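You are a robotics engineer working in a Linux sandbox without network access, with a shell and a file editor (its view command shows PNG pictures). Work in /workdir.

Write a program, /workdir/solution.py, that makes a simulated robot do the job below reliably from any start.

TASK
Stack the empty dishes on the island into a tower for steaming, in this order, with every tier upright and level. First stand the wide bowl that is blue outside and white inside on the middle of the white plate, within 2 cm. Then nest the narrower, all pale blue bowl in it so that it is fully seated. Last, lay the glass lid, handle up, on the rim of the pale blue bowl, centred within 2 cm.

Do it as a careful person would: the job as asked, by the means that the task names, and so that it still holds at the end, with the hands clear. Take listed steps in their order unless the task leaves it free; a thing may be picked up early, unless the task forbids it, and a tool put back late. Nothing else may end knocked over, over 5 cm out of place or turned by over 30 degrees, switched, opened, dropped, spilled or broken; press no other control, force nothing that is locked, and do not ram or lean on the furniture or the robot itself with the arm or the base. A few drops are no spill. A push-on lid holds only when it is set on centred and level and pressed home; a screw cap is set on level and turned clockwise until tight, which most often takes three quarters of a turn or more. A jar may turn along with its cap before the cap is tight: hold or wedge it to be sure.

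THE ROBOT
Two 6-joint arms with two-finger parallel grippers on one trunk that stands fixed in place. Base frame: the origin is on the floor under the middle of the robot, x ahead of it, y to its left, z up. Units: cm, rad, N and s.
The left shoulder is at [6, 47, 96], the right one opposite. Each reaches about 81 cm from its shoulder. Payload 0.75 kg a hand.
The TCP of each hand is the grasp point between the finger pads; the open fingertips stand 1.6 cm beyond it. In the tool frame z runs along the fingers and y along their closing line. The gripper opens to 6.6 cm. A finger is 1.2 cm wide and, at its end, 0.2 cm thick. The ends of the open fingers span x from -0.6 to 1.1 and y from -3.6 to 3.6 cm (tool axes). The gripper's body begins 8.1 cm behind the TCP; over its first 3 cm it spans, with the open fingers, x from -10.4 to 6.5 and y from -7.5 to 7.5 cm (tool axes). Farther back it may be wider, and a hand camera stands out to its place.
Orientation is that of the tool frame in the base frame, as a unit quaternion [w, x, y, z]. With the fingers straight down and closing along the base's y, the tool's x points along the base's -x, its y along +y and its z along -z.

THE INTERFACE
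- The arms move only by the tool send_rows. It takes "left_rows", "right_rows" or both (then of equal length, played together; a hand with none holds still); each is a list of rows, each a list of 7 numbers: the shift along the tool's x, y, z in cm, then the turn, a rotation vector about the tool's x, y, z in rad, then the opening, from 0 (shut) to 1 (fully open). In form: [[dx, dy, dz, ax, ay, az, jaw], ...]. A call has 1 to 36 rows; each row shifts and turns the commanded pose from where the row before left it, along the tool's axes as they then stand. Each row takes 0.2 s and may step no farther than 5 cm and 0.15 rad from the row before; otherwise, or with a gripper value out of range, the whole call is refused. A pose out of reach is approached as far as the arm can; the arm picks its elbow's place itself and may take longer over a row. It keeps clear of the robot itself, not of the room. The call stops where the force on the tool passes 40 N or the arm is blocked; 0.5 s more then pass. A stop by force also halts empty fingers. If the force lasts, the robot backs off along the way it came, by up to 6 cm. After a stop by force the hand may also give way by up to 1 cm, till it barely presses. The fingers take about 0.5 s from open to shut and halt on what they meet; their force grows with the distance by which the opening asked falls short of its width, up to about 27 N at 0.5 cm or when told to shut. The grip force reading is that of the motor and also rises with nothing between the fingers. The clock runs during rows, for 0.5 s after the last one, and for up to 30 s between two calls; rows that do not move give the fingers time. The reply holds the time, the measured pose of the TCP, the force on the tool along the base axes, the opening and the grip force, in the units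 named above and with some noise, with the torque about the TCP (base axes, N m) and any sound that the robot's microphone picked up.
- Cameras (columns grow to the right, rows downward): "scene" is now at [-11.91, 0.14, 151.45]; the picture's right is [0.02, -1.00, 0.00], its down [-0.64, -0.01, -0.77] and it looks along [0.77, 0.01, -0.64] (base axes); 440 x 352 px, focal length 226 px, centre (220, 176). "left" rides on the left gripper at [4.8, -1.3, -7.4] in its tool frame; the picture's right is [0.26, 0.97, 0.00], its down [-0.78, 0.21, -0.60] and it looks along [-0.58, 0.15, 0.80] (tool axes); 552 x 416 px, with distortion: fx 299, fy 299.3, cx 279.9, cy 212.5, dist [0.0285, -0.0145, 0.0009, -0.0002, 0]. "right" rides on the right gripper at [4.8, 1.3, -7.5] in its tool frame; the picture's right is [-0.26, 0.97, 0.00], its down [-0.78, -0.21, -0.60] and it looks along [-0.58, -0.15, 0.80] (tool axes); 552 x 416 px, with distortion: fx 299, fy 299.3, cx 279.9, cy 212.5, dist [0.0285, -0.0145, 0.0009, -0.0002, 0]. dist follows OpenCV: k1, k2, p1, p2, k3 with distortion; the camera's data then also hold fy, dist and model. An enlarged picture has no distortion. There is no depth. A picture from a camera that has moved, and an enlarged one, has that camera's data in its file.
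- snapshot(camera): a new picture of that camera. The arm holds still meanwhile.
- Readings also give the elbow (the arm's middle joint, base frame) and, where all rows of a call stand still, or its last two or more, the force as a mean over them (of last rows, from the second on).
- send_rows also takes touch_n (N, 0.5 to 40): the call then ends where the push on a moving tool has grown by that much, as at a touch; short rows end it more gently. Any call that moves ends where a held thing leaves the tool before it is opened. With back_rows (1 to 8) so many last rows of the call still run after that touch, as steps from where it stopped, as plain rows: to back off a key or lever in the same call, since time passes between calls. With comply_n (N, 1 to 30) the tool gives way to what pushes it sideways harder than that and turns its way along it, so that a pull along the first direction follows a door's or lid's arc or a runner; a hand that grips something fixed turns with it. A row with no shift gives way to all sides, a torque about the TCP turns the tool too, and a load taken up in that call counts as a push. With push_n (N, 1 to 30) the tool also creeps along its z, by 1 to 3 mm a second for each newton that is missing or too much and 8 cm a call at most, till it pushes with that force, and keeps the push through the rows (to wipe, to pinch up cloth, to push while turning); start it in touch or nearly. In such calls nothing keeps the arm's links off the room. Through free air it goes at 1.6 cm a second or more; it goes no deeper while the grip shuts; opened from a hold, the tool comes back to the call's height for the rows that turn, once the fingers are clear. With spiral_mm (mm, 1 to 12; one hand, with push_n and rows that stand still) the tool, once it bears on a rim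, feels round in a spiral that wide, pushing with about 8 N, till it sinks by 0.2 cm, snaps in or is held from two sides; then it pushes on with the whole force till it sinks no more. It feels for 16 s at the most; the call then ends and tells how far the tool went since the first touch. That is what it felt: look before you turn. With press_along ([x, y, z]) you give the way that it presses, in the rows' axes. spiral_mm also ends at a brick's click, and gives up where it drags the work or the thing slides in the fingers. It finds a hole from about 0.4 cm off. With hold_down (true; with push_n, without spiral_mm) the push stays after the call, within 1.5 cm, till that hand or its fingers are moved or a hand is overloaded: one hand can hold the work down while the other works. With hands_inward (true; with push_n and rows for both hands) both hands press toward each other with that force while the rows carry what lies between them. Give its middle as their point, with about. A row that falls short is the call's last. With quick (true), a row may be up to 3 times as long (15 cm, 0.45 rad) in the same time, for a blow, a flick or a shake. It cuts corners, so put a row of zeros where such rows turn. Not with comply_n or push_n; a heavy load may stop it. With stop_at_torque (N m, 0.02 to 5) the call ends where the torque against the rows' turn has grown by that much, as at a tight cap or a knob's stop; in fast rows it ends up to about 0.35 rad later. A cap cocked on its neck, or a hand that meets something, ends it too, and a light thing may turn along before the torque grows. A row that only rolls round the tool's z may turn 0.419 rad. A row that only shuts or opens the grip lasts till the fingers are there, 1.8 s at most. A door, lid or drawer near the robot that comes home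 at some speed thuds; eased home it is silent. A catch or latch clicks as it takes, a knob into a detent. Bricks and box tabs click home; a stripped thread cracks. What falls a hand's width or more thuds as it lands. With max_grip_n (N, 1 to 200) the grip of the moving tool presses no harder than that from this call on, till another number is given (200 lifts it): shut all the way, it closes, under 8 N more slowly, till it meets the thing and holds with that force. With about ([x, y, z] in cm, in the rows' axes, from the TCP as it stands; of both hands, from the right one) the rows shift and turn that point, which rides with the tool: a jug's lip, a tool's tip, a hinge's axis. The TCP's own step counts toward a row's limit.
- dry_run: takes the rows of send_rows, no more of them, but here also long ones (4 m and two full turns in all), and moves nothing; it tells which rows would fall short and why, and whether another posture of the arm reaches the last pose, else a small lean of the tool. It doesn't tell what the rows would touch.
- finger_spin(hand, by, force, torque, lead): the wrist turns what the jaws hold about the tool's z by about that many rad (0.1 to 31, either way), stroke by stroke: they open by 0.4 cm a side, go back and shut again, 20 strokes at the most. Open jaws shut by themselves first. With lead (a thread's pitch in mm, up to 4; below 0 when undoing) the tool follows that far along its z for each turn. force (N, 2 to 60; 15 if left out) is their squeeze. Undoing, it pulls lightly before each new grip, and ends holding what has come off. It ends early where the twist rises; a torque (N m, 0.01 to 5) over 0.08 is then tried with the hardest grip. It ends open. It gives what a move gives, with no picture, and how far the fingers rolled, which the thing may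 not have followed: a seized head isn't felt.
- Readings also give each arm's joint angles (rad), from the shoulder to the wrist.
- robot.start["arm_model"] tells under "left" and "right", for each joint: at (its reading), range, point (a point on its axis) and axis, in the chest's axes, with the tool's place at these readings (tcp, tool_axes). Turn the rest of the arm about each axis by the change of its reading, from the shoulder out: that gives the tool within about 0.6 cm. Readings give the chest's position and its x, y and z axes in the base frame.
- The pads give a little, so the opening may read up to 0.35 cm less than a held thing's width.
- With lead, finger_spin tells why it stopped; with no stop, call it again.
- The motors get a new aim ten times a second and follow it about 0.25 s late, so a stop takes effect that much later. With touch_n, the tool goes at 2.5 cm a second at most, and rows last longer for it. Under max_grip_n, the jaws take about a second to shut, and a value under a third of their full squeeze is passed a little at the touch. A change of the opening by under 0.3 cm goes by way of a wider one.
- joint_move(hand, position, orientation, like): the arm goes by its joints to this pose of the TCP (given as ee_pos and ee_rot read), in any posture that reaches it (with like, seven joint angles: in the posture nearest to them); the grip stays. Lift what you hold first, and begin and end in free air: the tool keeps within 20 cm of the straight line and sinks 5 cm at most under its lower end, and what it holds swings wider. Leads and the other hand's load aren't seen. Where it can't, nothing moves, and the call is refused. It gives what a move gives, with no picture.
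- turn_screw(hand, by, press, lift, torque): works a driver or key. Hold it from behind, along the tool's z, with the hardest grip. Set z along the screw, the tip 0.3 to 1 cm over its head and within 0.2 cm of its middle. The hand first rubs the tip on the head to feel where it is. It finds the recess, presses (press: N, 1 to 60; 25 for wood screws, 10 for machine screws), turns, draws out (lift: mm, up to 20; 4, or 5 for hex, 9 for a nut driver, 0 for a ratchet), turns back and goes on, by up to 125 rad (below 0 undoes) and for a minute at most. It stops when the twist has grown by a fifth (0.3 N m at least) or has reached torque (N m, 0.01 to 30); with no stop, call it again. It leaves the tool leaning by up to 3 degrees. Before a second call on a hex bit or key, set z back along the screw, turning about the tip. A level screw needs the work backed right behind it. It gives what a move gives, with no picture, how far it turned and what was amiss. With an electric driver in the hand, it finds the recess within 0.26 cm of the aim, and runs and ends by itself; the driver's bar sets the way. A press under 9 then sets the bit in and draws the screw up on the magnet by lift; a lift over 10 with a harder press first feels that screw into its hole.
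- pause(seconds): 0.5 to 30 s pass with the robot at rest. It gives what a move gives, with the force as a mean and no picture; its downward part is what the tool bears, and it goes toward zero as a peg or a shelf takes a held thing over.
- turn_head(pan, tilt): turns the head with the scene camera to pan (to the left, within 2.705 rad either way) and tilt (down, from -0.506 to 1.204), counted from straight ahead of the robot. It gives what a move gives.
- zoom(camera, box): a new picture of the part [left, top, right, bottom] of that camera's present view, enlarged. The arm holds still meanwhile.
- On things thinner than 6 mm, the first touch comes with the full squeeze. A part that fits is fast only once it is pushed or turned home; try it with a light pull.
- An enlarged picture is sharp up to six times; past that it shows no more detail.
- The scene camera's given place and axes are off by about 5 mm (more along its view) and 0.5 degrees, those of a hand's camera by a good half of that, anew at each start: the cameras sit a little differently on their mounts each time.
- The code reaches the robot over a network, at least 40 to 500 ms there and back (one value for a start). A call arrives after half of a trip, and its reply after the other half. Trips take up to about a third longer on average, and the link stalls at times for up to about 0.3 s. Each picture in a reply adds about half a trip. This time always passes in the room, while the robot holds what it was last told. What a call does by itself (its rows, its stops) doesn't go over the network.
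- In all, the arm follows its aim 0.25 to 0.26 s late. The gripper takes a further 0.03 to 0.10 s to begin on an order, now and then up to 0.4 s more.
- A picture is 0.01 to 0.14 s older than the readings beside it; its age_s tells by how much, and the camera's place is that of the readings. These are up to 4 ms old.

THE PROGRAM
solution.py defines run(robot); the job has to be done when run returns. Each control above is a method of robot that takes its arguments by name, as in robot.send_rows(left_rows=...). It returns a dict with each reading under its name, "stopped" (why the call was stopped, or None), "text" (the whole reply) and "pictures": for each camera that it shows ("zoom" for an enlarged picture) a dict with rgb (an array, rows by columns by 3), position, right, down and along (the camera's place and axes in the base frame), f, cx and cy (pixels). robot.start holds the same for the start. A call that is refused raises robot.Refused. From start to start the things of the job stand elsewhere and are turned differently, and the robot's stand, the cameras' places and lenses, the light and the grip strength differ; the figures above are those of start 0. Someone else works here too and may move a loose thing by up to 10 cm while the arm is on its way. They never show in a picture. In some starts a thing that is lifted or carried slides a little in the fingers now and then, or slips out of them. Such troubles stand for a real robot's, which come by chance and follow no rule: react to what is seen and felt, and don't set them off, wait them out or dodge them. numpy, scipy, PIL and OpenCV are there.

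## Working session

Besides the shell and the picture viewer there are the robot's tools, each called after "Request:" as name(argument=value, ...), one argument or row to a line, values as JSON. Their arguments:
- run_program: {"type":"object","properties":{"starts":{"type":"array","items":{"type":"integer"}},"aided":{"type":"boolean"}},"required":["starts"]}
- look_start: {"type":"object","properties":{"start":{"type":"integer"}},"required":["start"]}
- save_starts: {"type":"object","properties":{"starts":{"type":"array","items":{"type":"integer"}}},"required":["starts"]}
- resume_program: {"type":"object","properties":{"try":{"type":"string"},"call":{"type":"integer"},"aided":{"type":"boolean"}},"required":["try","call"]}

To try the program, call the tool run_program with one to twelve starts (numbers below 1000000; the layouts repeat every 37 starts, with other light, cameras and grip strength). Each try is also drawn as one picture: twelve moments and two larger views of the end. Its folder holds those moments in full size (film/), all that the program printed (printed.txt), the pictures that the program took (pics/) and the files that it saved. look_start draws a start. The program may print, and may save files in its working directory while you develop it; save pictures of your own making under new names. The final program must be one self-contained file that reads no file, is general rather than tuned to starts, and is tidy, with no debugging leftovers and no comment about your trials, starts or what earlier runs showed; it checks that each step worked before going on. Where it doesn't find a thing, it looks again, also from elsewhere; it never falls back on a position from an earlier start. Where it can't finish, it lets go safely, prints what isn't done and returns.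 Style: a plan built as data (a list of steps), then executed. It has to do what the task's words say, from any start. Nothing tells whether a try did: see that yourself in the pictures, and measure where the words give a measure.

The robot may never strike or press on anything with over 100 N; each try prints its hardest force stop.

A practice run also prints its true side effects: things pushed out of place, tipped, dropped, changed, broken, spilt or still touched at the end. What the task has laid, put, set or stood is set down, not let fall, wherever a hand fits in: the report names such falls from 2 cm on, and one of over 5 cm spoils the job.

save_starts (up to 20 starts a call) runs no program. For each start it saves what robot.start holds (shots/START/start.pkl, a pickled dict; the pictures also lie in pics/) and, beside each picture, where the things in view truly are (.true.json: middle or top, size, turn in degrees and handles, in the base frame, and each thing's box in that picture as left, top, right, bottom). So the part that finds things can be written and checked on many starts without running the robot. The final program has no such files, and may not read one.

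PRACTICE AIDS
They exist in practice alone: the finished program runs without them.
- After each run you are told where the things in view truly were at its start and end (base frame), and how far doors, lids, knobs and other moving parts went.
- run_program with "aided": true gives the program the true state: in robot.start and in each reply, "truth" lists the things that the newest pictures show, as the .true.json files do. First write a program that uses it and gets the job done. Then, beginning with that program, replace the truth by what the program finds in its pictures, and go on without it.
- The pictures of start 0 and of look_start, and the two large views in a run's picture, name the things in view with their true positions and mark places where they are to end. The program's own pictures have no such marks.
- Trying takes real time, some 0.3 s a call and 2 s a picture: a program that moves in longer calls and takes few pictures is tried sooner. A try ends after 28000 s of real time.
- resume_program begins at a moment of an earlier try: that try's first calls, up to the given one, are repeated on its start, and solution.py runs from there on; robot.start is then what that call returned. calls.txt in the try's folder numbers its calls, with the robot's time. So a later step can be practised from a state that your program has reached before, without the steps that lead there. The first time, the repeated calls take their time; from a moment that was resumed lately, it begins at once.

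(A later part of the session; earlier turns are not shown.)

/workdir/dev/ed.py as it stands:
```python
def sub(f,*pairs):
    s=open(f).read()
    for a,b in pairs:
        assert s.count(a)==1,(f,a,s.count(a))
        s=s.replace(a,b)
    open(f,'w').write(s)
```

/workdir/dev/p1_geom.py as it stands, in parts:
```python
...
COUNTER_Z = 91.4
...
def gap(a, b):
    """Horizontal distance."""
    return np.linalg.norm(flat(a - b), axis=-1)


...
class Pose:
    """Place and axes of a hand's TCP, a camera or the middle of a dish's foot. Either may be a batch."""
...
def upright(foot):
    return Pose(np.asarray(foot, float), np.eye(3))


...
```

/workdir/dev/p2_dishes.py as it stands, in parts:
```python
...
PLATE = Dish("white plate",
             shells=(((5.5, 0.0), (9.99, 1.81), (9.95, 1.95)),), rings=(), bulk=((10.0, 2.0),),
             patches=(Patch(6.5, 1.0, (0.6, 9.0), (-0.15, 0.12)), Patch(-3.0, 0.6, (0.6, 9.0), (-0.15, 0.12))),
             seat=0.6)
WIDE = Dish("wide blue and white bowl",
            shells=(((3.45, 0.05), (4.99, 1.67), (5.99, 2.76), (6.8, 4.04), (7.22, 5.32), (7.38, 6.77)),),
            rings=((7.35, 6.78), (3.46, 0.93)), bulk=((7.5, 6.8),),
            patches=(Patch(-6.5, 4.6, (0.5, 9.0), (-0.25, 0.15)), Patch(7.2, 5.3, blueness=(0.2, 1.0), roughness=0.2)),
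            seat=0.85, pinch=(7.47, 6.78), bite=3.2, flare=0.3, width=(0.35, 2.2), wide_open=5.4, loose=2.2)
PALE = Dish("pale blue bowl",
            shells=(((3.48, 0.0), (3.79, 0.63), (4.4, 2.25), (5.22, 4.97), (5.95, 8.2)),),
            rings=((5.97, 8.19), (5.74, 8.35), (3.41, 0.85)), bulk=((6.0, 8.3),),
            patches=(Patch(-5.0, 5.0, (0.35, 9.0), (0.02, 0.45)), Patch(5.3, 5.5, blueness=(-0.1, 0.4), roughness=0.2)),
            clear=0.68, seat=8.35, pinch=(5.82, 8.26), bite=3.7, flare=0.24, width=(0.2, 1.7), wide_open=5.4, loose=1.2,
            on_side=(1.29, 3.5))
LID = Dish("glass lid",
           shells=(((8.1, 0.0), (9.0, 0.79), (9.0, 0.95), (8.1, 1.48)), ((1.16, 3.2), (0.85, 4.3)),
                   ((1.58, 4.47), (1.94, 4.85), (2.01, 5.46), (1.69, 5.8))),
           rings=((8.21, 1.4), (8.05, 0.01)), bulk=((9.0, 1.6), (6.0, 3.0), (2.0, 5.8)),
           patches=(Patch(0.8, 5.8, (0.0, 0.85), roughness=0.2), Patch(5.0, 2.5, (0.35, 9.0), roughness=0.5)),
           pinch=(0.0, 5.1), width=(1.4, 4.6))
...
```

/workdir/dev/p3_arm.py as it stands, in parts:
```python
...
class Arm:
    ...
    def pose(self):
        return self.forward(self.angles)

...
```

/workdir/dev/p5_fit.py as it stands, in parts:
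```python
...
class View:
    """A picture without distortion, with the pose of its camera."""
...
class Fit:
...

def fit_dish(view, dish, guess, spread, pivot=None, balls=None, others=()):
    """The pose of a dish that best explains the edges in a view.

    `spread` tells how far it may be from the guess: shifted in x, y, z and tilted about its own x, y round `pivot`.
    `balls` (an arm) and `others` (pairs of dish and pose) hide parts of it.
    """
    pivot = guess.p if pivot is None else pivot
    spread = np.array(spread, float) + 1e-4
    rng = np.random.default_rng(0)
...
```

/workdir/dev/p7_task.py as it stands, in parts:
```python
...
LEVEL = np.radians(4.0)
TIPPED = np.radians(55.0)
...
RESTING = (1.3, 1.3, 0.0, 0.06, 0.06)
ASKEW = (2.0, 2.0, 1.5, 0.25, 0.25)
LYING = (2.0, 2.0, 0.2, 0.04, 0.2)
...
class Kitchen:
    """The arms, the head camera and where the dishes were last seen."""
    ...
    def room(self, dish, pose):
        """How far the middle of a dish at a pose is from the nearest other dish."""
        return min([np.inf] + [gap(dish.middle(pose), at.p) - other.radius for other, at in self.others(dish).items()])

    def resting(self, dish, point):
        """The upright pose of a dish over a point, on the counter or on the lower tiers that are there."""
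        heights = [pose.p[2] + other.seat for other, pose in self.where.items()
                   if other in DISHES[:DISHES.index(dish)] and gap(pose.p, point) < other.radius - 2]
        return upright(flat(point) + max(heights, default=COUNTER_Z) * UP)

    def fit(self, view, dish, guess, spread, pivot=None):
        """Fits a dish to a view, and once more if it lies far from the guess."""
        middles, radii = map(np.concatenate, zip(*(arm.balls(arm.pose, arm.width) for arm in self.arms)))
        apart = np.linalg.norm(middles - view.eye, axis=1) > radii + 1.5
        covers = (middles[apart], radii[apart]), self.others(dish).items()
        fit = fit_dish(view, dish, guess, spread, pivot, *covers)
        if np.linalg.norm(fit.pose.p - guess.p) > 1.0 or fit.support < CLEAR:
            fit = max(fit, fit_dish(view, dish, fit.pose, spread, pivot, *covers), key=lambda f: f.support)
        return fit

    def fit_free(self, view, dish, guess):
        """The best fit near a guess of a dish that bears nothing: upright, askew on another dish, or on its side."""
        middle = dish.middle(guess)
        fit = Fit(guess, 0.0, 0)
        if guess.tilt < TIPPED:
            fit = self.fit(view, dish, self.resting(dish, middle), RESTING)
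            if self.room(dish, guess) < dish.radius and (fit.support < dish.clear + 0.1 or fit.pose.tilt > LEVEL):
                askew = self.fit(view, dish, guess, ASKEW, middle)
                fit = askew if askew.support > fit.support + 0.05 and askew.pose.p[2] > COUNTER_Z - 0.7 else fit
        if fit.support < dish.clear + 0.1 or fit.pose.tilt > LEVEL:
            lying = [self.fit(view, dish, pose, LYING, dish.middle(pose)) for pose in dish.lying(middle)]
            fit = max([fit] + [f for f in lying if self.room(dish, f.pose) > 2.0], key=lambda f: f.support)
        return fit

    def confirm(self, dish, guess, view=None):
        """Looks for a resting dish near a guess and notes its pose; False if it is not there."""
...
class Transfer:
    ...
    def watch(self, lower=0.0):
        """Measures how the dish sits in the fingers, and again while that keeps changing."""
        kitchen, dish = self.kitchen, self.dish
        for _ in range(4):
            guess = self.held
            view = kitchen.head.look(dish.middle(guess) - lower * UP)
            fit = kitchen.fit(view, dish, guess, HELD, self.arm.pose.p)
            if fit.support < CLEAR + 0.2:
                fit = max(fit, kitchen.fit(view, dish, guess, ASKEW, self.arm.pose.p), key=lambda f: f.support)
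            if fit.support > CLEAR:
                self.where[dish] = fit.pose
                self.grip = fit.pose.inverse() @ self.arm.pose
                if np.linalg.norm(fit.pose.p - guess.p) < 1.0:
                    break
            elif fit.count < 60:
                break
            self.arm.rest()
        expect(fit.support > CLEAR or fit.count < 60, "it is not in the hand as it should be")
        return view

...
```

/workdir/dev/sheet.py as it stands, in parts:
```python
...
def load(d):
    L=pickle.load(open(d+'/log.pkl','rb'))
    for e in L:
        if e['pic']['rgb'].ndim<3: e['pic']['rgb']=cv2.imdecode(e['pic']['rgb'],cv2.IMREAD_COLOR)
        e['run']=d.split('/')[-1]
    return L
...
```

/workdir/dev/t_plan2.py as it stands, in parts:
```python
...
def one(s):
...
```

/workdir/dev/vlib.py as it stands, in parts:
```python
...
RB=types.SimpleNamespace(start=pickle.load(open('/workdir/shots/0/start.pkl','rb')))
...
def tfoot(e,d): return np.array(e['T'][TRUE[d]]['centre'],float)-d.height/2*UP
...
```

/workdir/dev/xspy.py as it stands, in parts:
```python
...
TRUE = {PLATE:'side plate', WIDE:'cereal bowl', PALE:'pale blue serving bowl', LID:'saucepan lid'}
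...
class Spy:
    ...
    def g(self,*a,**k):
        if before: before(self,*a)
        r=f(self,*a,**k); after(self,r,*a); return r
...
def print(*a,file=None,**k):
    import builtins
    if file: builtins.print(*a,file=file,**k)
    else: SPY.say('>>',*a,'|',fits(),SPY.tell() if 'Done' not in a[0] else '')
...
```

```bash
cd /workdir/dev; cat t_riv.py; echo ------; cat t_lie4.py; echo ------; cat vlib.py; echo -----; cat t_plan.py; echo ----; cat xtip.py; python3 q.py '037*'
```

```text
from vlib import *
from multiprocessing import Pool
def job(d):
    try: L=load(d)
    except Exception: return []
    seen=set(); out=[]
    for e in L:
        T=e['T'].get(TRUE[PALE]); fs=[f for f in e.get('fits',[]) if f[0]=='pale']
        if e['tag']!='stock' or not T or not fs or abs(fs[0][5][0])>15: continue
        mid=np.array(T['centre'],float); key=tuple((mid/3).round())
        if key in seen or mid[2]>96.5 or gap(fs[0][1],mid)>6: continue
        seen.add(key); f=fs[0]; v=View(e['pic'],Pose(f[5],f[6].T))
        up=fit_dish(v,PALE,upright([*mid[:2],COUNTER_Z]),RESTING); up=max(up,fit_dish(v,PALE,up.pose,RESTING),key=lambda f:f.support)
        ray=azimuth_of(mid-v.eye)
        qs=[q for q in PALE.lying(mid) if (T.get('tilt') or 0)>50 or np.cos(azimuth_of(q.R[:,2])-ray)>0.6]
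        ly=max([fit_dish(v,PALE,q,LYING,PALE.middle(q)) for q in qs],key=lambda f:f.support)
        out.append((d[-12:],e['n'],T.get('tilt') or 0,up.support,up.count,ly.support,ly.count,np.degrees(up.pose.tilt)))
    return out
if __name__=='__main__':
    R=sum(Pool(2).map(job,sorted(glob.glob('../runs/03[2-7]_*'))),[]); pickle.dump(R,open('/tmp/riv.pkl','wb'))
    U=[r for r in R if r[2]<50]; Ly=[r for r in R if r[2]>50]
    print(len(U),'upright; worst:')
    for r in sorted(U,key=lambda r:r[3]-r[5])[:8]: print(r[0],r[1],'up %.2f/%d ly %.2f/%d t%.0f'%r[3:])
    print('lying')
    for r in sorted(Ly,key=lambda r:r[5]-r[3])[:8]: print(r[0],r[1],'up %.2f/%d ly %.2f/%d t%.0f'%r[3:])
------
from vlib import *
for d in sorted(glob.glob('../runs/03[45]_*'))+['../runs/033_start108']:
    L=load(d); es=[e for e in L if e['tag']=='stock' and e['cam']=='zoom' and any(f[0]=='pale' for f in e.get('fits',[])) and e['T'][TRUE[PALE]].get('tilt',0)>50]
    if d[-3:] not in ("118","129"): continue
    k=Kitchen(RB); o=[]; seen=set()
    for e in es:
        f=[f for f in e['fits'] if f[0]=='pale'][0]; key=tuple((f[1]/4).round())
        if key in seen or len(seen)>5 or abs(f[5][0])>15: continue
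        seen.add(key)
        for a in k.arms: a.reading=e['r']
        k.where={x:upright(tfoot(e,x)) for x in (PLATE,WIDE,LID)}
        v=View(e['pic'],Pose(f[5],f[6].T)); g=k.resting(PALE,f[1]); mid=np.array(e['T'][TRUE[PALE]]['centre'],float)
        fit=k.fit_free(v,PALE,g); ok=k.confirm(PALE,g,v)
        o.append('[g%.0f %s %.2f t%.0f e%.1f]'%(gap(g.p,mid),'OK' if ok else '--',fit.support,np.degrees(fit.pose.tilt),np.linalg.norm(PALE.middle(fit.pose)-mid)))
    print(d[-12:],' '.join(o),flush=True)
------
import sys,glob,pickle,re,time,types,json
from sheet import load, sheet
exec(''.join(open('/workdir/dev/'+f).read() for f in ['p1_geom.py','p2_dishes.py','p5_fit.py','p6_search.py','p3_arm.py','p4_plan.py','p7_task.py']))
np.set_printoptions(precision=2,suppress=True,linewidth=200)
TRUE = {PLATE:'side plate', WIDE:'cereal bowl', PALE:'pale blue serving bowl', LID:'saucepan lid'}
KEY = {v[:4]:k for k,v in TRUE.items()}
RB=types.SimpleNamespace(start=pickle.load(open('/workdir/shots/0/start.pkl','rb')))
ARMS={s:Arm(RB,s) for s in ('left','right')}
def V(e): return View(e['pic'],camera_pose(e['pic']))
def tfoot(e,d): return np.array(e['T'][TRUE[d]]['centre'],float)-d.height/2*UP
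def armat(e,side):
    a=ARMS[side]; a.reading=e['r']; return a
def draw(view,dish,pose,im=None,col=(255,0,0),scale=2,balls=None,others=()):
    if im is None: im=cv2.resize(view.rgb.astype(np.uint8),None,fx=scale,fy=scale,interpolation=cv2.INTER_CUBIC)
    P,_=edges(view,dish,pose)
    seen=np.ones(len(P),bool)
    if balls is not None and len(P): seen&=~hidden(P,view.eye,*balls)
    for o,op in others: seen&=~walled_off(P,view.eye,o.shells,op)
    for u in view.pixels(P[seen]): cv2.circle(im,tuple(int(x*16) for x in (u+.5)*scale-.5),24,col,-1,cv2.LINE_AA,4)
    return im
-----
from vlib import *
for s in range(37):
    T={}
    for c in ['scene','left','right']:
        for t in json.load(open(f'../shots/{s}/pics/000_{c}.true.json'))['things']: T[t['name']]=t
    rb=types.SimpleNamespace(start=pickle.load(open(f'../shots/{s}/start.pkl','rb')))
    k=Kitchen(rb); k.where={d:upright([*T[n]['centre'][:2],COUNTER_Z]) for d,n in TRUE.items()}
    o=[];t0=time.time()
    for d,base in BASES.items():
        end=k.resting(d,k.where[base].p); c=k.plan(d,k.where[d],end)
        if c: o.append('%s %.1f lean%3.0f b%.2f>%.2f L%.1f>%.1f'%(c.arm.side[0],c.cost,np.degrees(np.arcsin(c.grip.R[1,2])),-c.arm.joints(c.start@c.grip)[2],-c.arm.joints(c.end@c.grip)[2],c.arm.lever(c.start@c.grip,c.start.p),c.arm.lever(c.end@c.grip,c.end.p)))
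        else: o.append('NONE')
        k.where[d]=end
    print(s,' | '.join(o),'%.1f'%(time.time()-t0))
----

def lay_down(kitchen):
    rng=np.random.default_rng(int(abs(SPY.start['left_ee_pos'][1]*1000+SPY.start['pictures']['scene']['rgb'].sum()))%100000)
    was=kitchen.where[PALE]
    for _ in range(20):
        end=PALE.lying(was.p+flat(rng.normal(0,2.5,3))+[-2,2,0])[rng.integers(12)]
        c=kitchen.plan(PALE,was,end)
        if c and c.cost<6 and gap(PALE.middle(end),kitchen.where[PLATE].p)>18: break
    c.height+=4
    SPY.say('>>','laying down, azimuth %.0f'%np.degrees(azimuth_of(end.R[:,2])),'|')
    Transfer(kitchen,PALE,c,None,False).run()
    kitchen.where[PALE]=was
    kitchen.take_stock()
    SPY.say('>>','found tilt %.0f az %.0f'%(np.degrees(kitchen.where[PALE].tilt),np.degrees(azimuth_of(kitchen.where[PALE].R[:,2]))),'| true tilt',SPY.tilt(PALE))
PLAN.insert(3,('lay down',lay_down)); del PLAN[-1]
== 037_start100 199 calls off [0.2, 0.0, 23.6] z [92.0, 92.85, 91.4] t0,0,0,0 grips 3 slides 0 {'take_pale': 1}
    132 pale l lean-60 b1.39>0.72/L40>51 set [0.4, 0.2, 0.3] t8
    184 glass lid: it has been moved | L0.70/189 side[65. 2.9 91.4]t0 cere[64.9 3.1 92. ]t0 pale[64.9 3.1 92.85]t0 sauc[ 78.2 -15.7 91.4]t0
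    199 Stopped: no arm can take the glass lid where it has to go. Not done: lay the lid on the pale bowl. | side[65. 2.9 91.4]t0 cere[64.9 3.1 92. ]t0 pale[64.9 3.1 92.85]t0 sauc[ 79.9 -15.1 91.4]t0
== 037_start108 147 calls off [0.4, 0.1, 0.2] z [92.0, 92.85, 101.2] t0,0,0,0 grips 3 slides 0 
== 037_start111 257 calls off [1.1, 0.1, 0.4] z [92.0, 92.85, 101.2] t0,0,0,0 grips 5 slides 0 {'set_down_pale': 2, 'bring_sauc': 3}
    67 cere l lean55 b0.96>0.83/L47>50 set [0.1, -0.3, 0.3] t5
== 037_start112 341 calls off [0.5, 23.5, 44.9] z [92.0, 91.45, 91.4] t0,0,0,0 grips 3 slides 2 {'lift_pale': 1}
    29 moved:wide
    110 pale blue bowl: it slipped out of the fingers | side[66.9 10.3 91.4]t0 cere[66.4 10.2 92. ]t0 pale[58. 32.1 91.45]t0 sauc[ 69. -11.4 91.4]t0
    132 pale blue bowl: the hand's camera does not see it | P0.56/140 P0.37/146 P0.73/164 P0.48/163 side[66.9 10.3 91.4]t0 cere[66.4 10.2 92. ]t0 pale[58. 32.1 91.45]t0 sauc[ 69. -11.4 91.4]t0
    152 pale blue bowl: the hand's camera does not see it | P0.60/139 P0.34/140 P0.72/164 P0.42/160 side[66.9 10.3 91.4]t0 cere[66.4 10.2 92. ]t0 pale[58. 32.1 91.45]t0 sauc[ 69. -11.4 91.4]t0
    172 pale blue bowl: the hand's camera does not see it | P0.58/137 P0.33/141 P0.73/164 P0.44/165 side[66.9 10.3 91.4]t0 cere[66.4 10.2 92. ]t0 pale[58. 32.1 91.45]t0 sauc[ 69. -11.4 91.4]t0
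    192 pale blue bowl: the hand's camera does not see it | P0.57/138 P0.34/140 P0.71/164 P0.44/166 side[66.9 10.3 91.4]t0 cere[66.4 10.2 92. ]t0 pale[58. 32.1 91.45]t0 sauc[ 69. -11.4 91.4]t0
    212 pale blue bowl: the hand's camera does not see it | P0.58/137 P0.37/145 P0.68/165 P0.46/157 side[66.9 10.3 91.4]t0 cere[66.4 10.2 92. ]t0 pale[58. 32.1 91.45]t0 sauc[ 69. -11.4 91.4]t0
    232 pale blue bowl: the hand's camera does not see it | P0.58/138 P0.32/145 P0.67/165 P0.47/169 side[66.9 10.3 91.4]t0 cere[66.4 10.2 92. ]t0 pale[58. 32.1 91.45]t0 sauc[ 69. -11.4 91.4]t0
    252 pale blue bowl: the hand's camera does not see it | P0.57/136 P0.32/142 P0.73/164 P0.50/163 side[66.9 10.3 91.4]t0 cere[66.4 10.2 92. ]t0 pale[58. 32.1 91.45]t0 sauc[ 69. -11.4 91.4]t0
    272 pale blue bowl: the hand's camera does not see it | P0.60/139 P0.38/143 P0.71/164 P0.44/161 side[66.9 10.3 91.4]t0 cere[66.4 10.2 92. ]t0 pale[58. 32.1 91.45]t0 sauc[ 69. -11.4 91.4]t0
    292 pale blue bowl: the hand's camera does not see it | P0.58/139 P0.39/145 P0.70/165 P0.43/164 side[66.9 10.3 91.4]t0 cere[66.4 10.2 92. ]t0 pale[58. 32.1 91.45]t0 sauc[ 69. -11.4 91.4]t0
    312 pale blue bowl: the hand's camera does not see it | P0.58/135 P0.37/142 P0.76/165 P0.46/165 side[66.9 10.3 91.4]t0 cere[66.4 10.2 92. ]t0 pale[58. 32.1 91.45]t0 sauc[ 69. -11.4 91.4]t0
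    332 pale blue bowl: the hand's camera does not see it | P0.57/139 P0.35/144 P0.73/164 P0.44/165 side[66.9 10.3 91.4]t0 cere[66.4 10.2 92. ]t0 pale[58. 32.1 91.45]t0 sauc[ 69. -11.4 91.4]t0
    341 Stopped: the pale blue bowl does not come to sit level and centred. Not done: nest the pale bowl in the wide bowl, lay the lid on the pale bowl. | side[66.9 10.3 91.4]t0 cere[66.4 10.2 92. ]t0 pale[58. 32.1 91.45]t0 sauc[ 69. -11.4 91.4]t0
== 037_start122 323 calls off [0.4, 0.1, 0.4] z [92.0, 92.85, 101.2] t0,0,0,0 grips 8 slides 1 {'set_down_cere': 1, 'try_hold_sauc': 1, 'let_go_sauc': 2}
    38 wide blue and white bowl: it has slid in the fingers | C0.98/227 C0.97/236 side[55. 8.5 91.4]t0 cere[ 40.3 -16.7 91.7]t6 pale[48. 28.5 91.45]t0 sauc[ 64. -11.5 91.4]t0
    161 glass lid: it slipped out of the fingers | side[55. 8.5 91.4]t0 cere[54.8 8.2 92. ]t0 pale[54.7 8.1 92.85]t0 sauc[ 63.2 -11.6 91.4]t0
    191 glass lid: it slipped out of the fingers | side[55. 8.5 91.4]t0 cere[54.8 8.2 92. ]t0 pale[54.7 8.1 92.85]t0 sauc[ 62.1 -12. 91.4]t0
    222 glass lid: it slipped out of the fingers | side[55. 8.5 91.4]t0 cere[54.8 8.2 92. ]t0 pale[54.7 8.1 92.85]t0 sauc[ 61.8 -12.6 91.4]t0
== 037_start126 220 calls off [0.5, 0.1, 0.1] z [92.0, 92.85, 101.2] t0,0,0,0 grips 5 slides 0 
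    29 moved:wide
== 037_start132 259 calls off [0.5, 0.2, 0.4] z [92.0, 92.85, 101.2] t0,0,0,0 grips 5 slides 0 
    121 moved:pale
== 037_start133 356 calls off [0.4, 20.7, 49.4] z [92.0, 91.45, 91.4] t0,0,0,0 grips 1 slides 0 
    75 pale blue bowl: the hand's camera does not see it | P0.71/173 P0.37/139 P0.72/173 P0.43/117 P0.71/173 P0.36/97 side[50. -9.6 91.4]t0 cere[49.8 -9.2 92. ]t0 pale[43. 10.4 91.45]t0 sauc[ 61.5 -35.4 91.4]t0
    100 pale blue bowl: the hand's camera does not see it | P0.71/173 P0.17/246 P0.71/173 P0.19/140 P0.73/173 P0.18/121 side[50. -9.6 91.4]t0 cere[49.8 -9.2 92. ]t0 pale[43. 10.4 91.45]t0 sauc[ 61.5 -35.4 91.4]t0
    125 pale blue bowl: the hand's camera does not see it | P0.72/177 P0.24/172 P0.74/177 P0.17/143 P0.75/177 P0.33/140 side[50. -9.6 91.4]t0 cere[49.8 -9.2 92. ]t0 pale[43. 10.4 91.45]t0 sauc[ 61.5 -35.4 91.4]t0
    149 pale blue bowl: the hand's camera does not see it | P0.76/173 P0.36/139 P0.75/173 P0.42/120 P0.75/173 P0.39/97 side[50. -9.6 91.4]t0 cere[49.8 -9.2 92. ]t0 pale[43. 10.4 91.45]t0 sauc[ 61.5 -35.4 91.4]t0
    174 pale blue bowl: the hand's camera does not see it | P0.74/175 P0.18/170 P0.74/175 P0.20/142 P0.74/175 P0.18/122 side[50. -9.6 91.4]t0 cere[49.8 -9.2 92. ]t0 pale[43. 10.4 91.45]t0 sauc[ 61.5 -35.4 91.4]t0
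    199 pale blue bowl: the hand's camera does not see it | P0.75/173 P0.15/249 P0.73/173 P0.16/140 P0.73/173 P0.19/121 side[50. -9.6 91.4]t0 cere[49.8 -9.2 92. ]t0 pale[43. 10.4 91.45]t0 sauc[ 61.5 -35.4 91.4]t0
    224 pale blue bowl: the hand's camera does not see it | P0.75/175 P0.25/173 P0.74/175 P0.23/137 P0.74/175 P0.25/117 side[50. -9.6 91.4]t0 cere[49.8 -9.2 92. ]t0 pale[43. 10.4 91.45]t0 sauc[ 61.5 -35.4 91.4]t0
    247 pale blue bowl: the hand's camera does not see it | P0.72/173 P0.36/140 P0.71/173 P0.39/114 P0.73/173 P0.41/99 side[50. -9.6 91.4]t0 cere[49.8 -9.2 92. ]t0 pale[43. 10.4 91.45]t0 sauc[ 61.5 -35.4 91.4]t0
    272 pale blue bowl: the hand's camera does not see it | P0.74/175 P0.20/167 P0.74/175 P0.26/144 P0.75/175 P0.23/117 side[50. -9.6 91.4]t0 cere[49.8 -9.2 92. ]t0 pale[43. 10.4 91.45]t0 sauc[ 61.5 -35.4 91.4]t0
    297 pale blue bowl: the hand's camera does not see it | P0.73/174 P0.15/251 P0.72/174 P0.22/142 P0.70/173 P0.21/121 side[50. -9.6 91.4]t0 cere[49.8 -9.2 92. ]t0 pale[43. 10.4 91.45]t0 sauc[ 61.5 -35.4 91.4]t0
    322 pale blue bowl: the hand's camera does not see it | P0.75/177 P0.26/176 P0.74/177 P0.19/142 P0.73/177 P0.31/147 side[50. -9.6 91.4]t0 cere[49.8 -9.2 92. ]t0 pale[43. 10.4 91.45]t0 sauc[ 61.5 -35.4 91.4]t0
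    347 pale blue bowl: the hand's camera does not see it | P0.69/160 P0.44/158 P0.70/173 P0.31/149 P0.73/173 P0.43/98 side[50. -9.6 91.4]t0 cere[49.8 -9.2 92. ]t0 pale[43. 10.4 91.45]t0 sauc[ 61.5 -35.4 91.4]t0
    356 Stopped: the pale blue bowl does not come to sit level and centred. Not done: nest the pale bowl in the wide bowl, lay the lid on the pale bowl. | side[50. -9.6 91.4]t0 cere[49.8 -9.2 92. ]t0 pale[43. 10.4 91.45]t0 sauc[ 61.5 -35.4 91.4]t0
== 037_start137 261 calls off [0.6, 0.1, 0.4] z [92.0, 92.85, 101.2] t0,0,0,0 grips 5 slides 2 {'take_pale': 1}
    112 pale l lean-60 b1.38>0.63/L40>52 set [0.2, 0.0, 0.5] t11
== 037_start148 329 calls off [0.6, 0.1, 0.3] z [92.0, 92.85, 101.2] t0,0,0,0 grips 6 slides 3 {'set_down_pale': 1}
    66 moved:wide
    182 pale l lean-60 b1.43>0.82/L40>50 set [0.2, -0.1, 0.3] t11
```

```bash
cd /workdir/dev; cat > /tmp/e.py <<'EOF'
from ed import sub
sub('p7_task.py',
('''        middle = dish.middle(guess)
        fit = Fit(guess, 0.0, 0)
        if guess.tilt < TIPPED:
            fit = self.fit(view, dish, self.resting(dish, middle), RESTING)
            if self.room(dish, guess) < dish.radius and (fit.support < dish.clear + 0.1 or fit.pose.tilt > LEVEL):
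                askew = self.fit(view, dish, guess, ASKEW, middle)
                fit = askew if askew.support > fit.support + 0.05 and askew.pose.p[2] > COUNTER_Z - 0.7 else fit
        if fit.support < dish.clear + 0.1 or fit.pose.tilt > LEVEL:
            lying = [self.fit(view, dish, pose, LYING, dish.middle(pose)) for pose in dish.lying(middle)]
            fit = max([fit] + [f for f in lying if self.room(dish, f.pose) > 2.0], key=lambda f: f.support)
        return fit
''','''        def doubtful(fit):
            return fit.support < dish.clear + 0.1 or fit.pose.tilt > LEVEL

        middle = dish.middle(guess)
        fit = self.fit(view, dish, self.resting(dish, middle), RESTING)
        if doubtful(fit) and guess.tilt < TIPPED and self.room(dish, guess) < dish.radius:
            askew = self.fit(view, dish, guess, ASKEW, middle)
            if askew.support > fit.support + 0.05 and askew.pose.p[2] > COUNTER_Z - 0.7:
                fit = askew
        if doubtful(fit) and dish.on_side:
            lying = best_fit(self.fit(view, dish, pose, LYING, dish.middle(pose)) for pose in dish.lying(middle))
            fit = best_fit([fit, self.fit(view, dish, self.resting(dish, dish.middle(lying.pose)), RESTING)])
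            # Seen from its foot, a bowl on its side has much the outline of a standing one.
            if lying.support > fit.support + 0.18 and self.room(dish, lying.pose) > 2.0:
                fit = lying
        return fit
'''),
('''            fit = max(fit, fit_dish(view, dish, fit.pose, spread, pivot, *covers), key=lambda f: f.support)''',
 '''            fit = best_fit([fit, fit_dish(view, dish, fit.pose, spread, pivot, *covers)])'''),
('''                fit = max(fit, kitchen.fit(view, dish, guess, ASKEW, self.arm.pose.p), key=lambda f: f.support)''',
 '''                fit = best_fit([fit, kitchen.fit(view, dish, guess, ASKEW, self.arm.pose.p)])'''),
)
sub('p5_fit.py',
('''def fit_dish(view''','''def best_fit(fits):
    return max(fits, key=lambda fit: fit.support)


def fit_dish(view'''))
EOF
PYTHONPATH=. python3 /tmp/e.py; ./build.sh xspy.py
cat > t_lie5.py <<'EOF'
from vlib import *
from multiprocessing import Pool
def job(d):
    L=load(d); es=[e for e in L if e['tag']=='stock' and e['cam']=='zoom' and any(f[0]=='pale' for f in e.get('fits',[])) and TRUE[PALE] in e['T'] and e['T'][TRUE[PALE]]['centre'][2]<96.5]
    k=Kitchen(RB); o=[]; seen=set()
    for e in es:
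        f=[f for f in e['fits'] if f[0]=='pale'][0]; mid=np.array(e['T'][TRUE[PALE]]['centre'],float); key=(tuple((f[1]/3).round()),tuple((mid/3).round()))
        if key in seen or len(seen)>6 or abs(f[5][0])>15: continue
        seen.add(key)
        for a in k.arms: a.reading=e['r']
        k.where={x:upright(tfoot(e,x)) for x in (PLATE,WIDE,LID) if TRUE[x] in e['T']}
        v=View(e['pic'],Pose(f[5],f[6].T)); g=k.resting(PALE,f[1]); 
        fit=k.fit_free(v,PALE,g); ok=k.confirm(PALE,g,v); tt=e['T'][TRUE[PALE]].get('tilt',0) or 0
        err=np.linalg.norm(PALE.middle(fit.pose)-mid)
        bad=ok and (abs(np.degrees(fit.pose.tilt)-tt)>12 or err>2)
        if bad or not ok or tt>50: o.append('[g%.0f %s %.2f t%.0f/%d e%.1f]'%(gap(g.p,mid),'BAD' if bad else 'OK' if ok else '--',fit.support,np.degrees(fit.pose.tilt),tt,err))
    return d[-12:]+' '+' '.join(o)
if __name__=='__main__':
    for r in Pool(2).imap(job,sorted(glob.glob('../runs/03[67]_*'))+['../runs/033_start108']): print(r,flush=True)
EOF
time python3 t_lie5.py
```

```text
036_start108 [g1 OK 1.00 t75/75 e0.2]
036_start118 [g12 -- 0.17 t4/0 e14.3]
036_start124 [g4 OK 0.80 t75/74 e0.3]
036_start129 [g11 -- 0.21 t6/0 e11.1]
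036_start130 
036_start131 [g1 OK 1.00 t74/74 e0.6] [g12 -- 0.20 t6/0 e11.9]
037_start100 
037_start108 
037_start111 
037_start112 
037_start122 
037_start126 
037_start132 [g9 -- 0.20 t3/0 e9.0]
037_start133 
037_start137 
037_start148 
033_start108 [g5 OK 0.89 t75/74 e0.3] [g3 OK 0.91 t75/74 e0.3]
real	1m45.265s
user	3m27.576s
sys	0m0.885s
```

```bash
cd /workdir; grep -n "" runs/037_start100/log.txt | tail -32 | cut -c1-260; ls runs/037_start100; sed -n 165,200p runs/037_start100/calls.txt | cut -c1-200; cat dev/show.py
```

```text
17:72 66s   align    cere left cost 5.0 lean 55 bend 1.12>0.76/L44>51 bias [-0.2  0.2  0.2  0.4 -1.1  2.3] | C0.95/263 C0.83/186
18:82 78s   take     cere w 1.40 moved [0.2 1.3 0.5] t10 | C0.93/245 C0.91/234
19:82 78s   draw_in  cere w 1.40 true-seat [-19.3  -5.6  -0.1] t10 est [-19.8   -6.71  -0.6 ] t0 drawn 1.3 | 
20:87 82s   try_hold cere w 1.15 true-seat [-20.3  -6.8   1.5] t15 est [-21.04  -6.53   1.96] t15 slid -0.2 | C0.95/175 C0.90/174
21:90 86s   lift     cere w 1.15 true-seat [-19.7  -6.6   4.1] t1 est [-20.23  -6.34   4.43] t0 slid -0.3 sag 14 | C0.96/187
22:92 89s   bring    cere w 1.15 true-seat [-0.2  0.6  4.5] t2 est [-0.77  0.68  4.73] t2 | C0.92/74 S0.96/79
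23:103 100s   press    cere w 1.12 true-seat [ 0.9 -0.6  0.2] t4 est [-0.25  0.22  1.29] t0 | C0.90/70
24:113 110s   press    cere w 1.11 true-seat [-0.2  0.1  0.2] t3 est [-1.39  0.55  1.33] t0 | C0.87/77 C0.84/73
25:114 110s   set_down cere w 1.11 true-seat [-0.2  0.1  0.2] t3 est [-0.79  0.25 -0.  ] t2 | C0.90/72
26:122 122s   let_go   cere w 6.63 true-seat [-0.1  0.   0. ] t0 est [-0.79  0.25 -0.  ] t2 | 
27:126 122s STOCK side[0.6 0.  0. ] t0/0 cere[0.5 0.1 0. ] t0/0 pale[ 0.5  0.1 -0. ] t0/0 sauc[ 0.4 -0.1  0. ] t0/0 | S0.96/83 C0.99/208 P0.91/255 L0.74/245
28:126 122s >> Done: stand the wide bowl on the plate |  
29:128 122s ASIDE [44.   8.  91.4] 6.935553934478889
30:132 130s   align    pale left cost 6.3 lean -60 bend 1.39>0.72/L40>51 bias [-0.4  0.2  0.4  0.7 -1.3  2.1] | P0.91/255 P0.91/258
31:147 146s   STOP take_pale stopped in row 2 (left hand): 
32:149 148s   take     pale w 0.88 moved [ 0.1 -0.2  0.6] t15 | P0.90/255 P0.79/219
33:149 148s   draw_in  pale w 0.88 true-seat [-6.8 19.8 -0.8] t15 est [-6.81 19.96 -1.45] t0 drawn 0.2 | 
34:154 152s   try_hold pale w 0.60 true-seat [-6.2 20.   2.2] t13 est [-6.22 19.92  2.24] t13 slid 0.4 | P0.81/242 P0.83/242
35:157 156s   lift     pale w 0.60 true-seat [-6.7 20.3  8.9] t1 est [-6.75 20.34  8.87] t0 slid 0.3 sag 13 | P0.82/242
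36:159 160s   bring    pale w 0.60 true-seat [-2.7  2.   8.6] t6 est [-2.83  2.03  8.55] t6 | P0.80/200 C0.96/158
37:165 168s   press    pale w 0.59 true-seat [0.4 0.2 0.3] t8 est [-0.43  0.59  1.33] t6 | P0.77/169
38:166 168s   set_down pale w 0.59 true-seat [0.4 0.2 0.3] t8 est [ 0.11  0.24 -0.03] t7 | P0.83/166
39:174 179s   let_go   pale w 6.59 true-seat [0. 0. 0.] t0 est [ 0.11  0.24 -0.03] t7 | 
40:178 179s STOCK side[0.6 0.  0. ] t0/0 cere[0.6 0.1 0. ] t0/0 pale[0.4 0.  0. ] t0/0 sauc[ 0.4 -0.1  0. ] t0/0 | S0.98/83 C0.92/128 P0.96/211 L0.73/245
41:178 179s >> Done: nest the pale bowl in the wide bowl |  
42:180 179s ASIDE [47.  -8.  91.4] 11.940041640348525
43:184 186s >> glass lid: it has been moved | L0.70/189 side[65.   2.9 91.4]t0 cere[64.9  3.1 92. ]t0 pale[64.9   3.1  92.85]t0 sauc[ 78.2 -15.7  91.4]t0
44:190 196s   let_go   sauc w 6.59 true-seat [32.9 -7.1 -0. ] t0 est [27.38 -9.15  0.  ] t0 | 
45:197 196s STOCK side[0.6 0.  0. ] t0/0 cere[0.6 0.1 0. ] t0/0 pale[0.4 0.  0. ] t0/0 sauc[ 0.6 -0.1  0. ] t0/0 | S0.95/84 C0.94/128 P0.91/212 L0.15/253 L0.72/237
46:199 196s ASIDE None inf
47:199 196s >> Stopped: no arm can take the glass lid where it has to go. Not done: lay the lid on the pale bowl. |  side[65.   2.9 91.4]t0 cere[64.9  3.1 92. ]t0 pale[64.9   3.1  92.85]t0 sauc[ 79.9 -15.1  91.4]t0
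48:199 196s END side[65.   2.9 91.4]t0 cere[64.9  3.1 92. ]t0 pale[64.9   3.1  92.85]t0 sauc[ 79.9 -15.1  91.4]t0
calls.txt
film
film.png
log.pkl
log.txt
pics
printed.txt
solution.py
165 168.0 s send_rows
166 168.0 s zoom
167 168.9 s send_rows
168 170.3 s send_rows
169 171.4 s send_rows
170 172.4 s send_rows
171 173.8 s send_rows
172 175.1 s send_rows
173 178.5 s send_rows
174 179.2 s send_rows
175 179.3 s zoom
176 179.4 s zoom
177 179.6 s zoom
178 179.8 s zoom
179 180.1 s zoom
180 180.1 s zoom
181 184.6 s send_rows
182 186.4 s send_rows
183 186.7 s zoom
184 186.8 s zoom
185 188.1 s send_rows
186 189.4 s send_rows
187 190.6 s send_rows
188 192.0 s send_rows
189 194.9 s send_rows
190 195.7 s send_rows
191 195.7 s zoom
192 195.9 s zoom
193 196.0 s zoom
194 196.2 s zoom
195 196.4 s zoom
196 196.5 s zoom
197 196.7 s zoom
198 197.0 s zoom
199 197.1 s zoom
from vlib import *
d=glob.glob('../runs/'+sys.argv[1])[0]; lo,hi=int(sys.argv[2]),int(sys.argv[3]); cols=int(sys.argv[4]); w=int(sys.argv[5]) if len(sys.argv)>5 else 400
ims=[];labs=[]
for e in load(d):
    if lo<=e['n']<=hi:
        im=None; lab=''; best={}
        for f in e.get('fits',[]):
            if f[0] not in best or f[3]>best[f[0]][3]: best[f[0]]=f
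        for k,p,R,sup,cnt,eye,axes in best.values():
            v=View(e['pic'],Pose(eye,axes.T)); im=draw(v,KEY[k],Pose(p,R),im,scale=1); T=e['T'].get(TRUE[KEY[k]],{})
            lab+=' %s %.2f t%.0f/%s'%(k,sup,np.degrees(Pose(p,R).tilt),T.get('tilt'))
            if T: print(e['n'],k,'%.2f'%sup,'est-true',Pose(p,R).above(KEY[k].height/2)-T['centre'],'tilt %.0f/%s'%(np.degrees(Pose(p,R).tilt),T.get('tilt')))
        ims.append(e['pic']['rgb'] if im is None else im); labs.append(f"{e['n']} {e['tag']}{lab}")
sheet(ims,cols,size=(w,int(w*.78)),labels=labs)
```

```bash
cd /workdir/dev; python3 show.py '037_start100' 178 197 4 400; python3 - <<'EOF'
from vlib import *
L=load('../runs/037_start100')
for e in L:
    if e['n']>=175: print(e['n'],e['tag'],e['cam'],e['r']['t'],e['T'][TRUE[LID]]['centre'],e['r']['right_ee_pos'],[ (k,v['centre'],v.get('turn')) for k,v in e['T'].items() if 'skill' in k])
print([ (k,v['centre'],v.get('size')) for k,v in L[-1]['T'].items()])
EOF
```

```text
178 sauc 0.73 est-true [ 0.38 -0.06 -0.  ] tilt 0/0
184 sauc 0.70 est-true [-0.16 -0.28  0.  ] tilt 0/0
191 side 0.95 est-true [ 0.61  0.01 -0.  ] tilt 0/0
192 cere 0.94 est-true [ 0.53  0.13 -0.  ] tilt 1/0
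193 pale 0.91 est-true [ 0.43  0.02 -0.  ] tilt 1/0
194 sauc 0.15 est-true [-6.15 -1.51 -0.  ] tilt 1/0
197 sauc 0.72 est-true [ 0.57 -0.06 -0.  ] tilt 1/0
175 stock zoom 179.2 [74.0, -17.1, 94.3] [34.37, -51.75, 119.3] [('skillet', [58.0, -57.4, 100.5], None)]
176 stock zoom 179.2 [74.0, -17.1, 94.3] [34.37, -51.75, 119.3] [('skillet', [58.0, -57.4, 100.5], None)]
177 stock zoom 179.2 [74.0, -17.1, 94.3] [34.37, -51.75, 119.3] [('skillet', [58.0, -57.4, 100.5], None)]
178 stock zoom 179.2 [74.0, -17.1, 94.3] [34.37, -51.75, 119.3] [('skillet', [58.0, -57.4, 100.5], None)]
179 stock zoom 179.2 [74.0, -17.1, 94.3] [34.37, -51.75, 119.3] [('skillet', [58.0, -57.4, 100.5], None)]
180 stock zoom 179.2 [74.0, -17.1, 94.3] [34.37, -51.75, 119.3] [('skillet', [58.0, -57.4, 100.5], None)]
183 align_sauc zoom 186.4 [77.5, -15.9, 94.3] [62.37, -20.85, 100.68] [('skillet', [58.0, -57.4, 100.5], None)]
184 align_sauc zoom 186.4 [78.2, -15.7, 94.3] [62.37, -20.85, 100.68] [('skillet', [58.0, -57.4, 100.5], None)]
191 stock zoom 195.7 [79.9, -15.1, 94.3] [34.63, -51.82, 119.04] [('skillet', [58.0, -57.4, 100.5], None)]
192 stock zoom 195.7 [79.9, -15.1, 94.3] [34.63, -51.82, 119.04] [('skillet', [58.0, -57.4, 100.5], None)]
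193 stock zoom 195.7 [79.9, -15.1, 94.3] [34.63, -51.82, 119.04] [('skillet', [58.0, -57.4, 100.5], None)]
194 stock zoom 195.7 [79.9, -15.1, 94.3] [34.63, -51.82, 119.04] [('skillet', [58.0, -57.4, 100.5], None)]
195 stock zoom 195.7 [79.9, -15.1, 94.3] [34.63, -51.82, 119.04] [('skillet', [58.0, -57.4, 100.5], None)]
196 stock zoom 195.7 [79.9, -15.1, 94.3] [34.63, -51.82, 119.04] [('skillet', [58.0, -57.4, 100.5], None)]
197 stock zoom 195.7 [79.9, -15.1, 94.3] [34.63, -51.82, 119.04] [('skillet', [58.0, -57.4, 100.5], None)]
198 stock zoom 195.7 [79.9, -15.1, 94.3] [34.63, -51.82, 119.04] [('skillet', [58.0, -57.4, 100.5], None)]
199 stock zoom 195.7 [79.9, -15.1, 94.3] [34.63, -51.82, 119.04] [('skillet', [58.0, -57.4, 100.5], None)]
[('cereal bowl', [64.9, 3.1, 95.4], [15.0, 14.8, 6.8]), ('side plate', [65.0, 2.9, 92.4], [20.0, 19.7, 2.0]), ('pale blue serving bowl', [64.9, 3.1, 97.0], [12.0, 11.7, 8.3]), ('saucepan lid', [79.9, -15.1, 94.3], [18.0, 18.0, 5.8]), ('skillet', [58.0, -57.4, 100.5], [46.1, 27.0, 8.7]), ('near burner grate', [61.8, -57.1, 94.1], [42.8, 26.8, 4.2]), ('vent key', [48.1, -30.2, 92.0], None), ('island spoon drawer', [60.4, 1.0, 75.5], None), ('downdraft vent', [83.6, -30.6, 81.1], None), ('island utensil drawer', [60.4, 47.0, 75.5], None), ('serving spoon', [87.0, 52.9, 92.5], [26.8, 5.7, 2.1]), ('wooden spoon', [87.0, 59.9, 92.2], [29.9, 4.8, 1.6])]
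```

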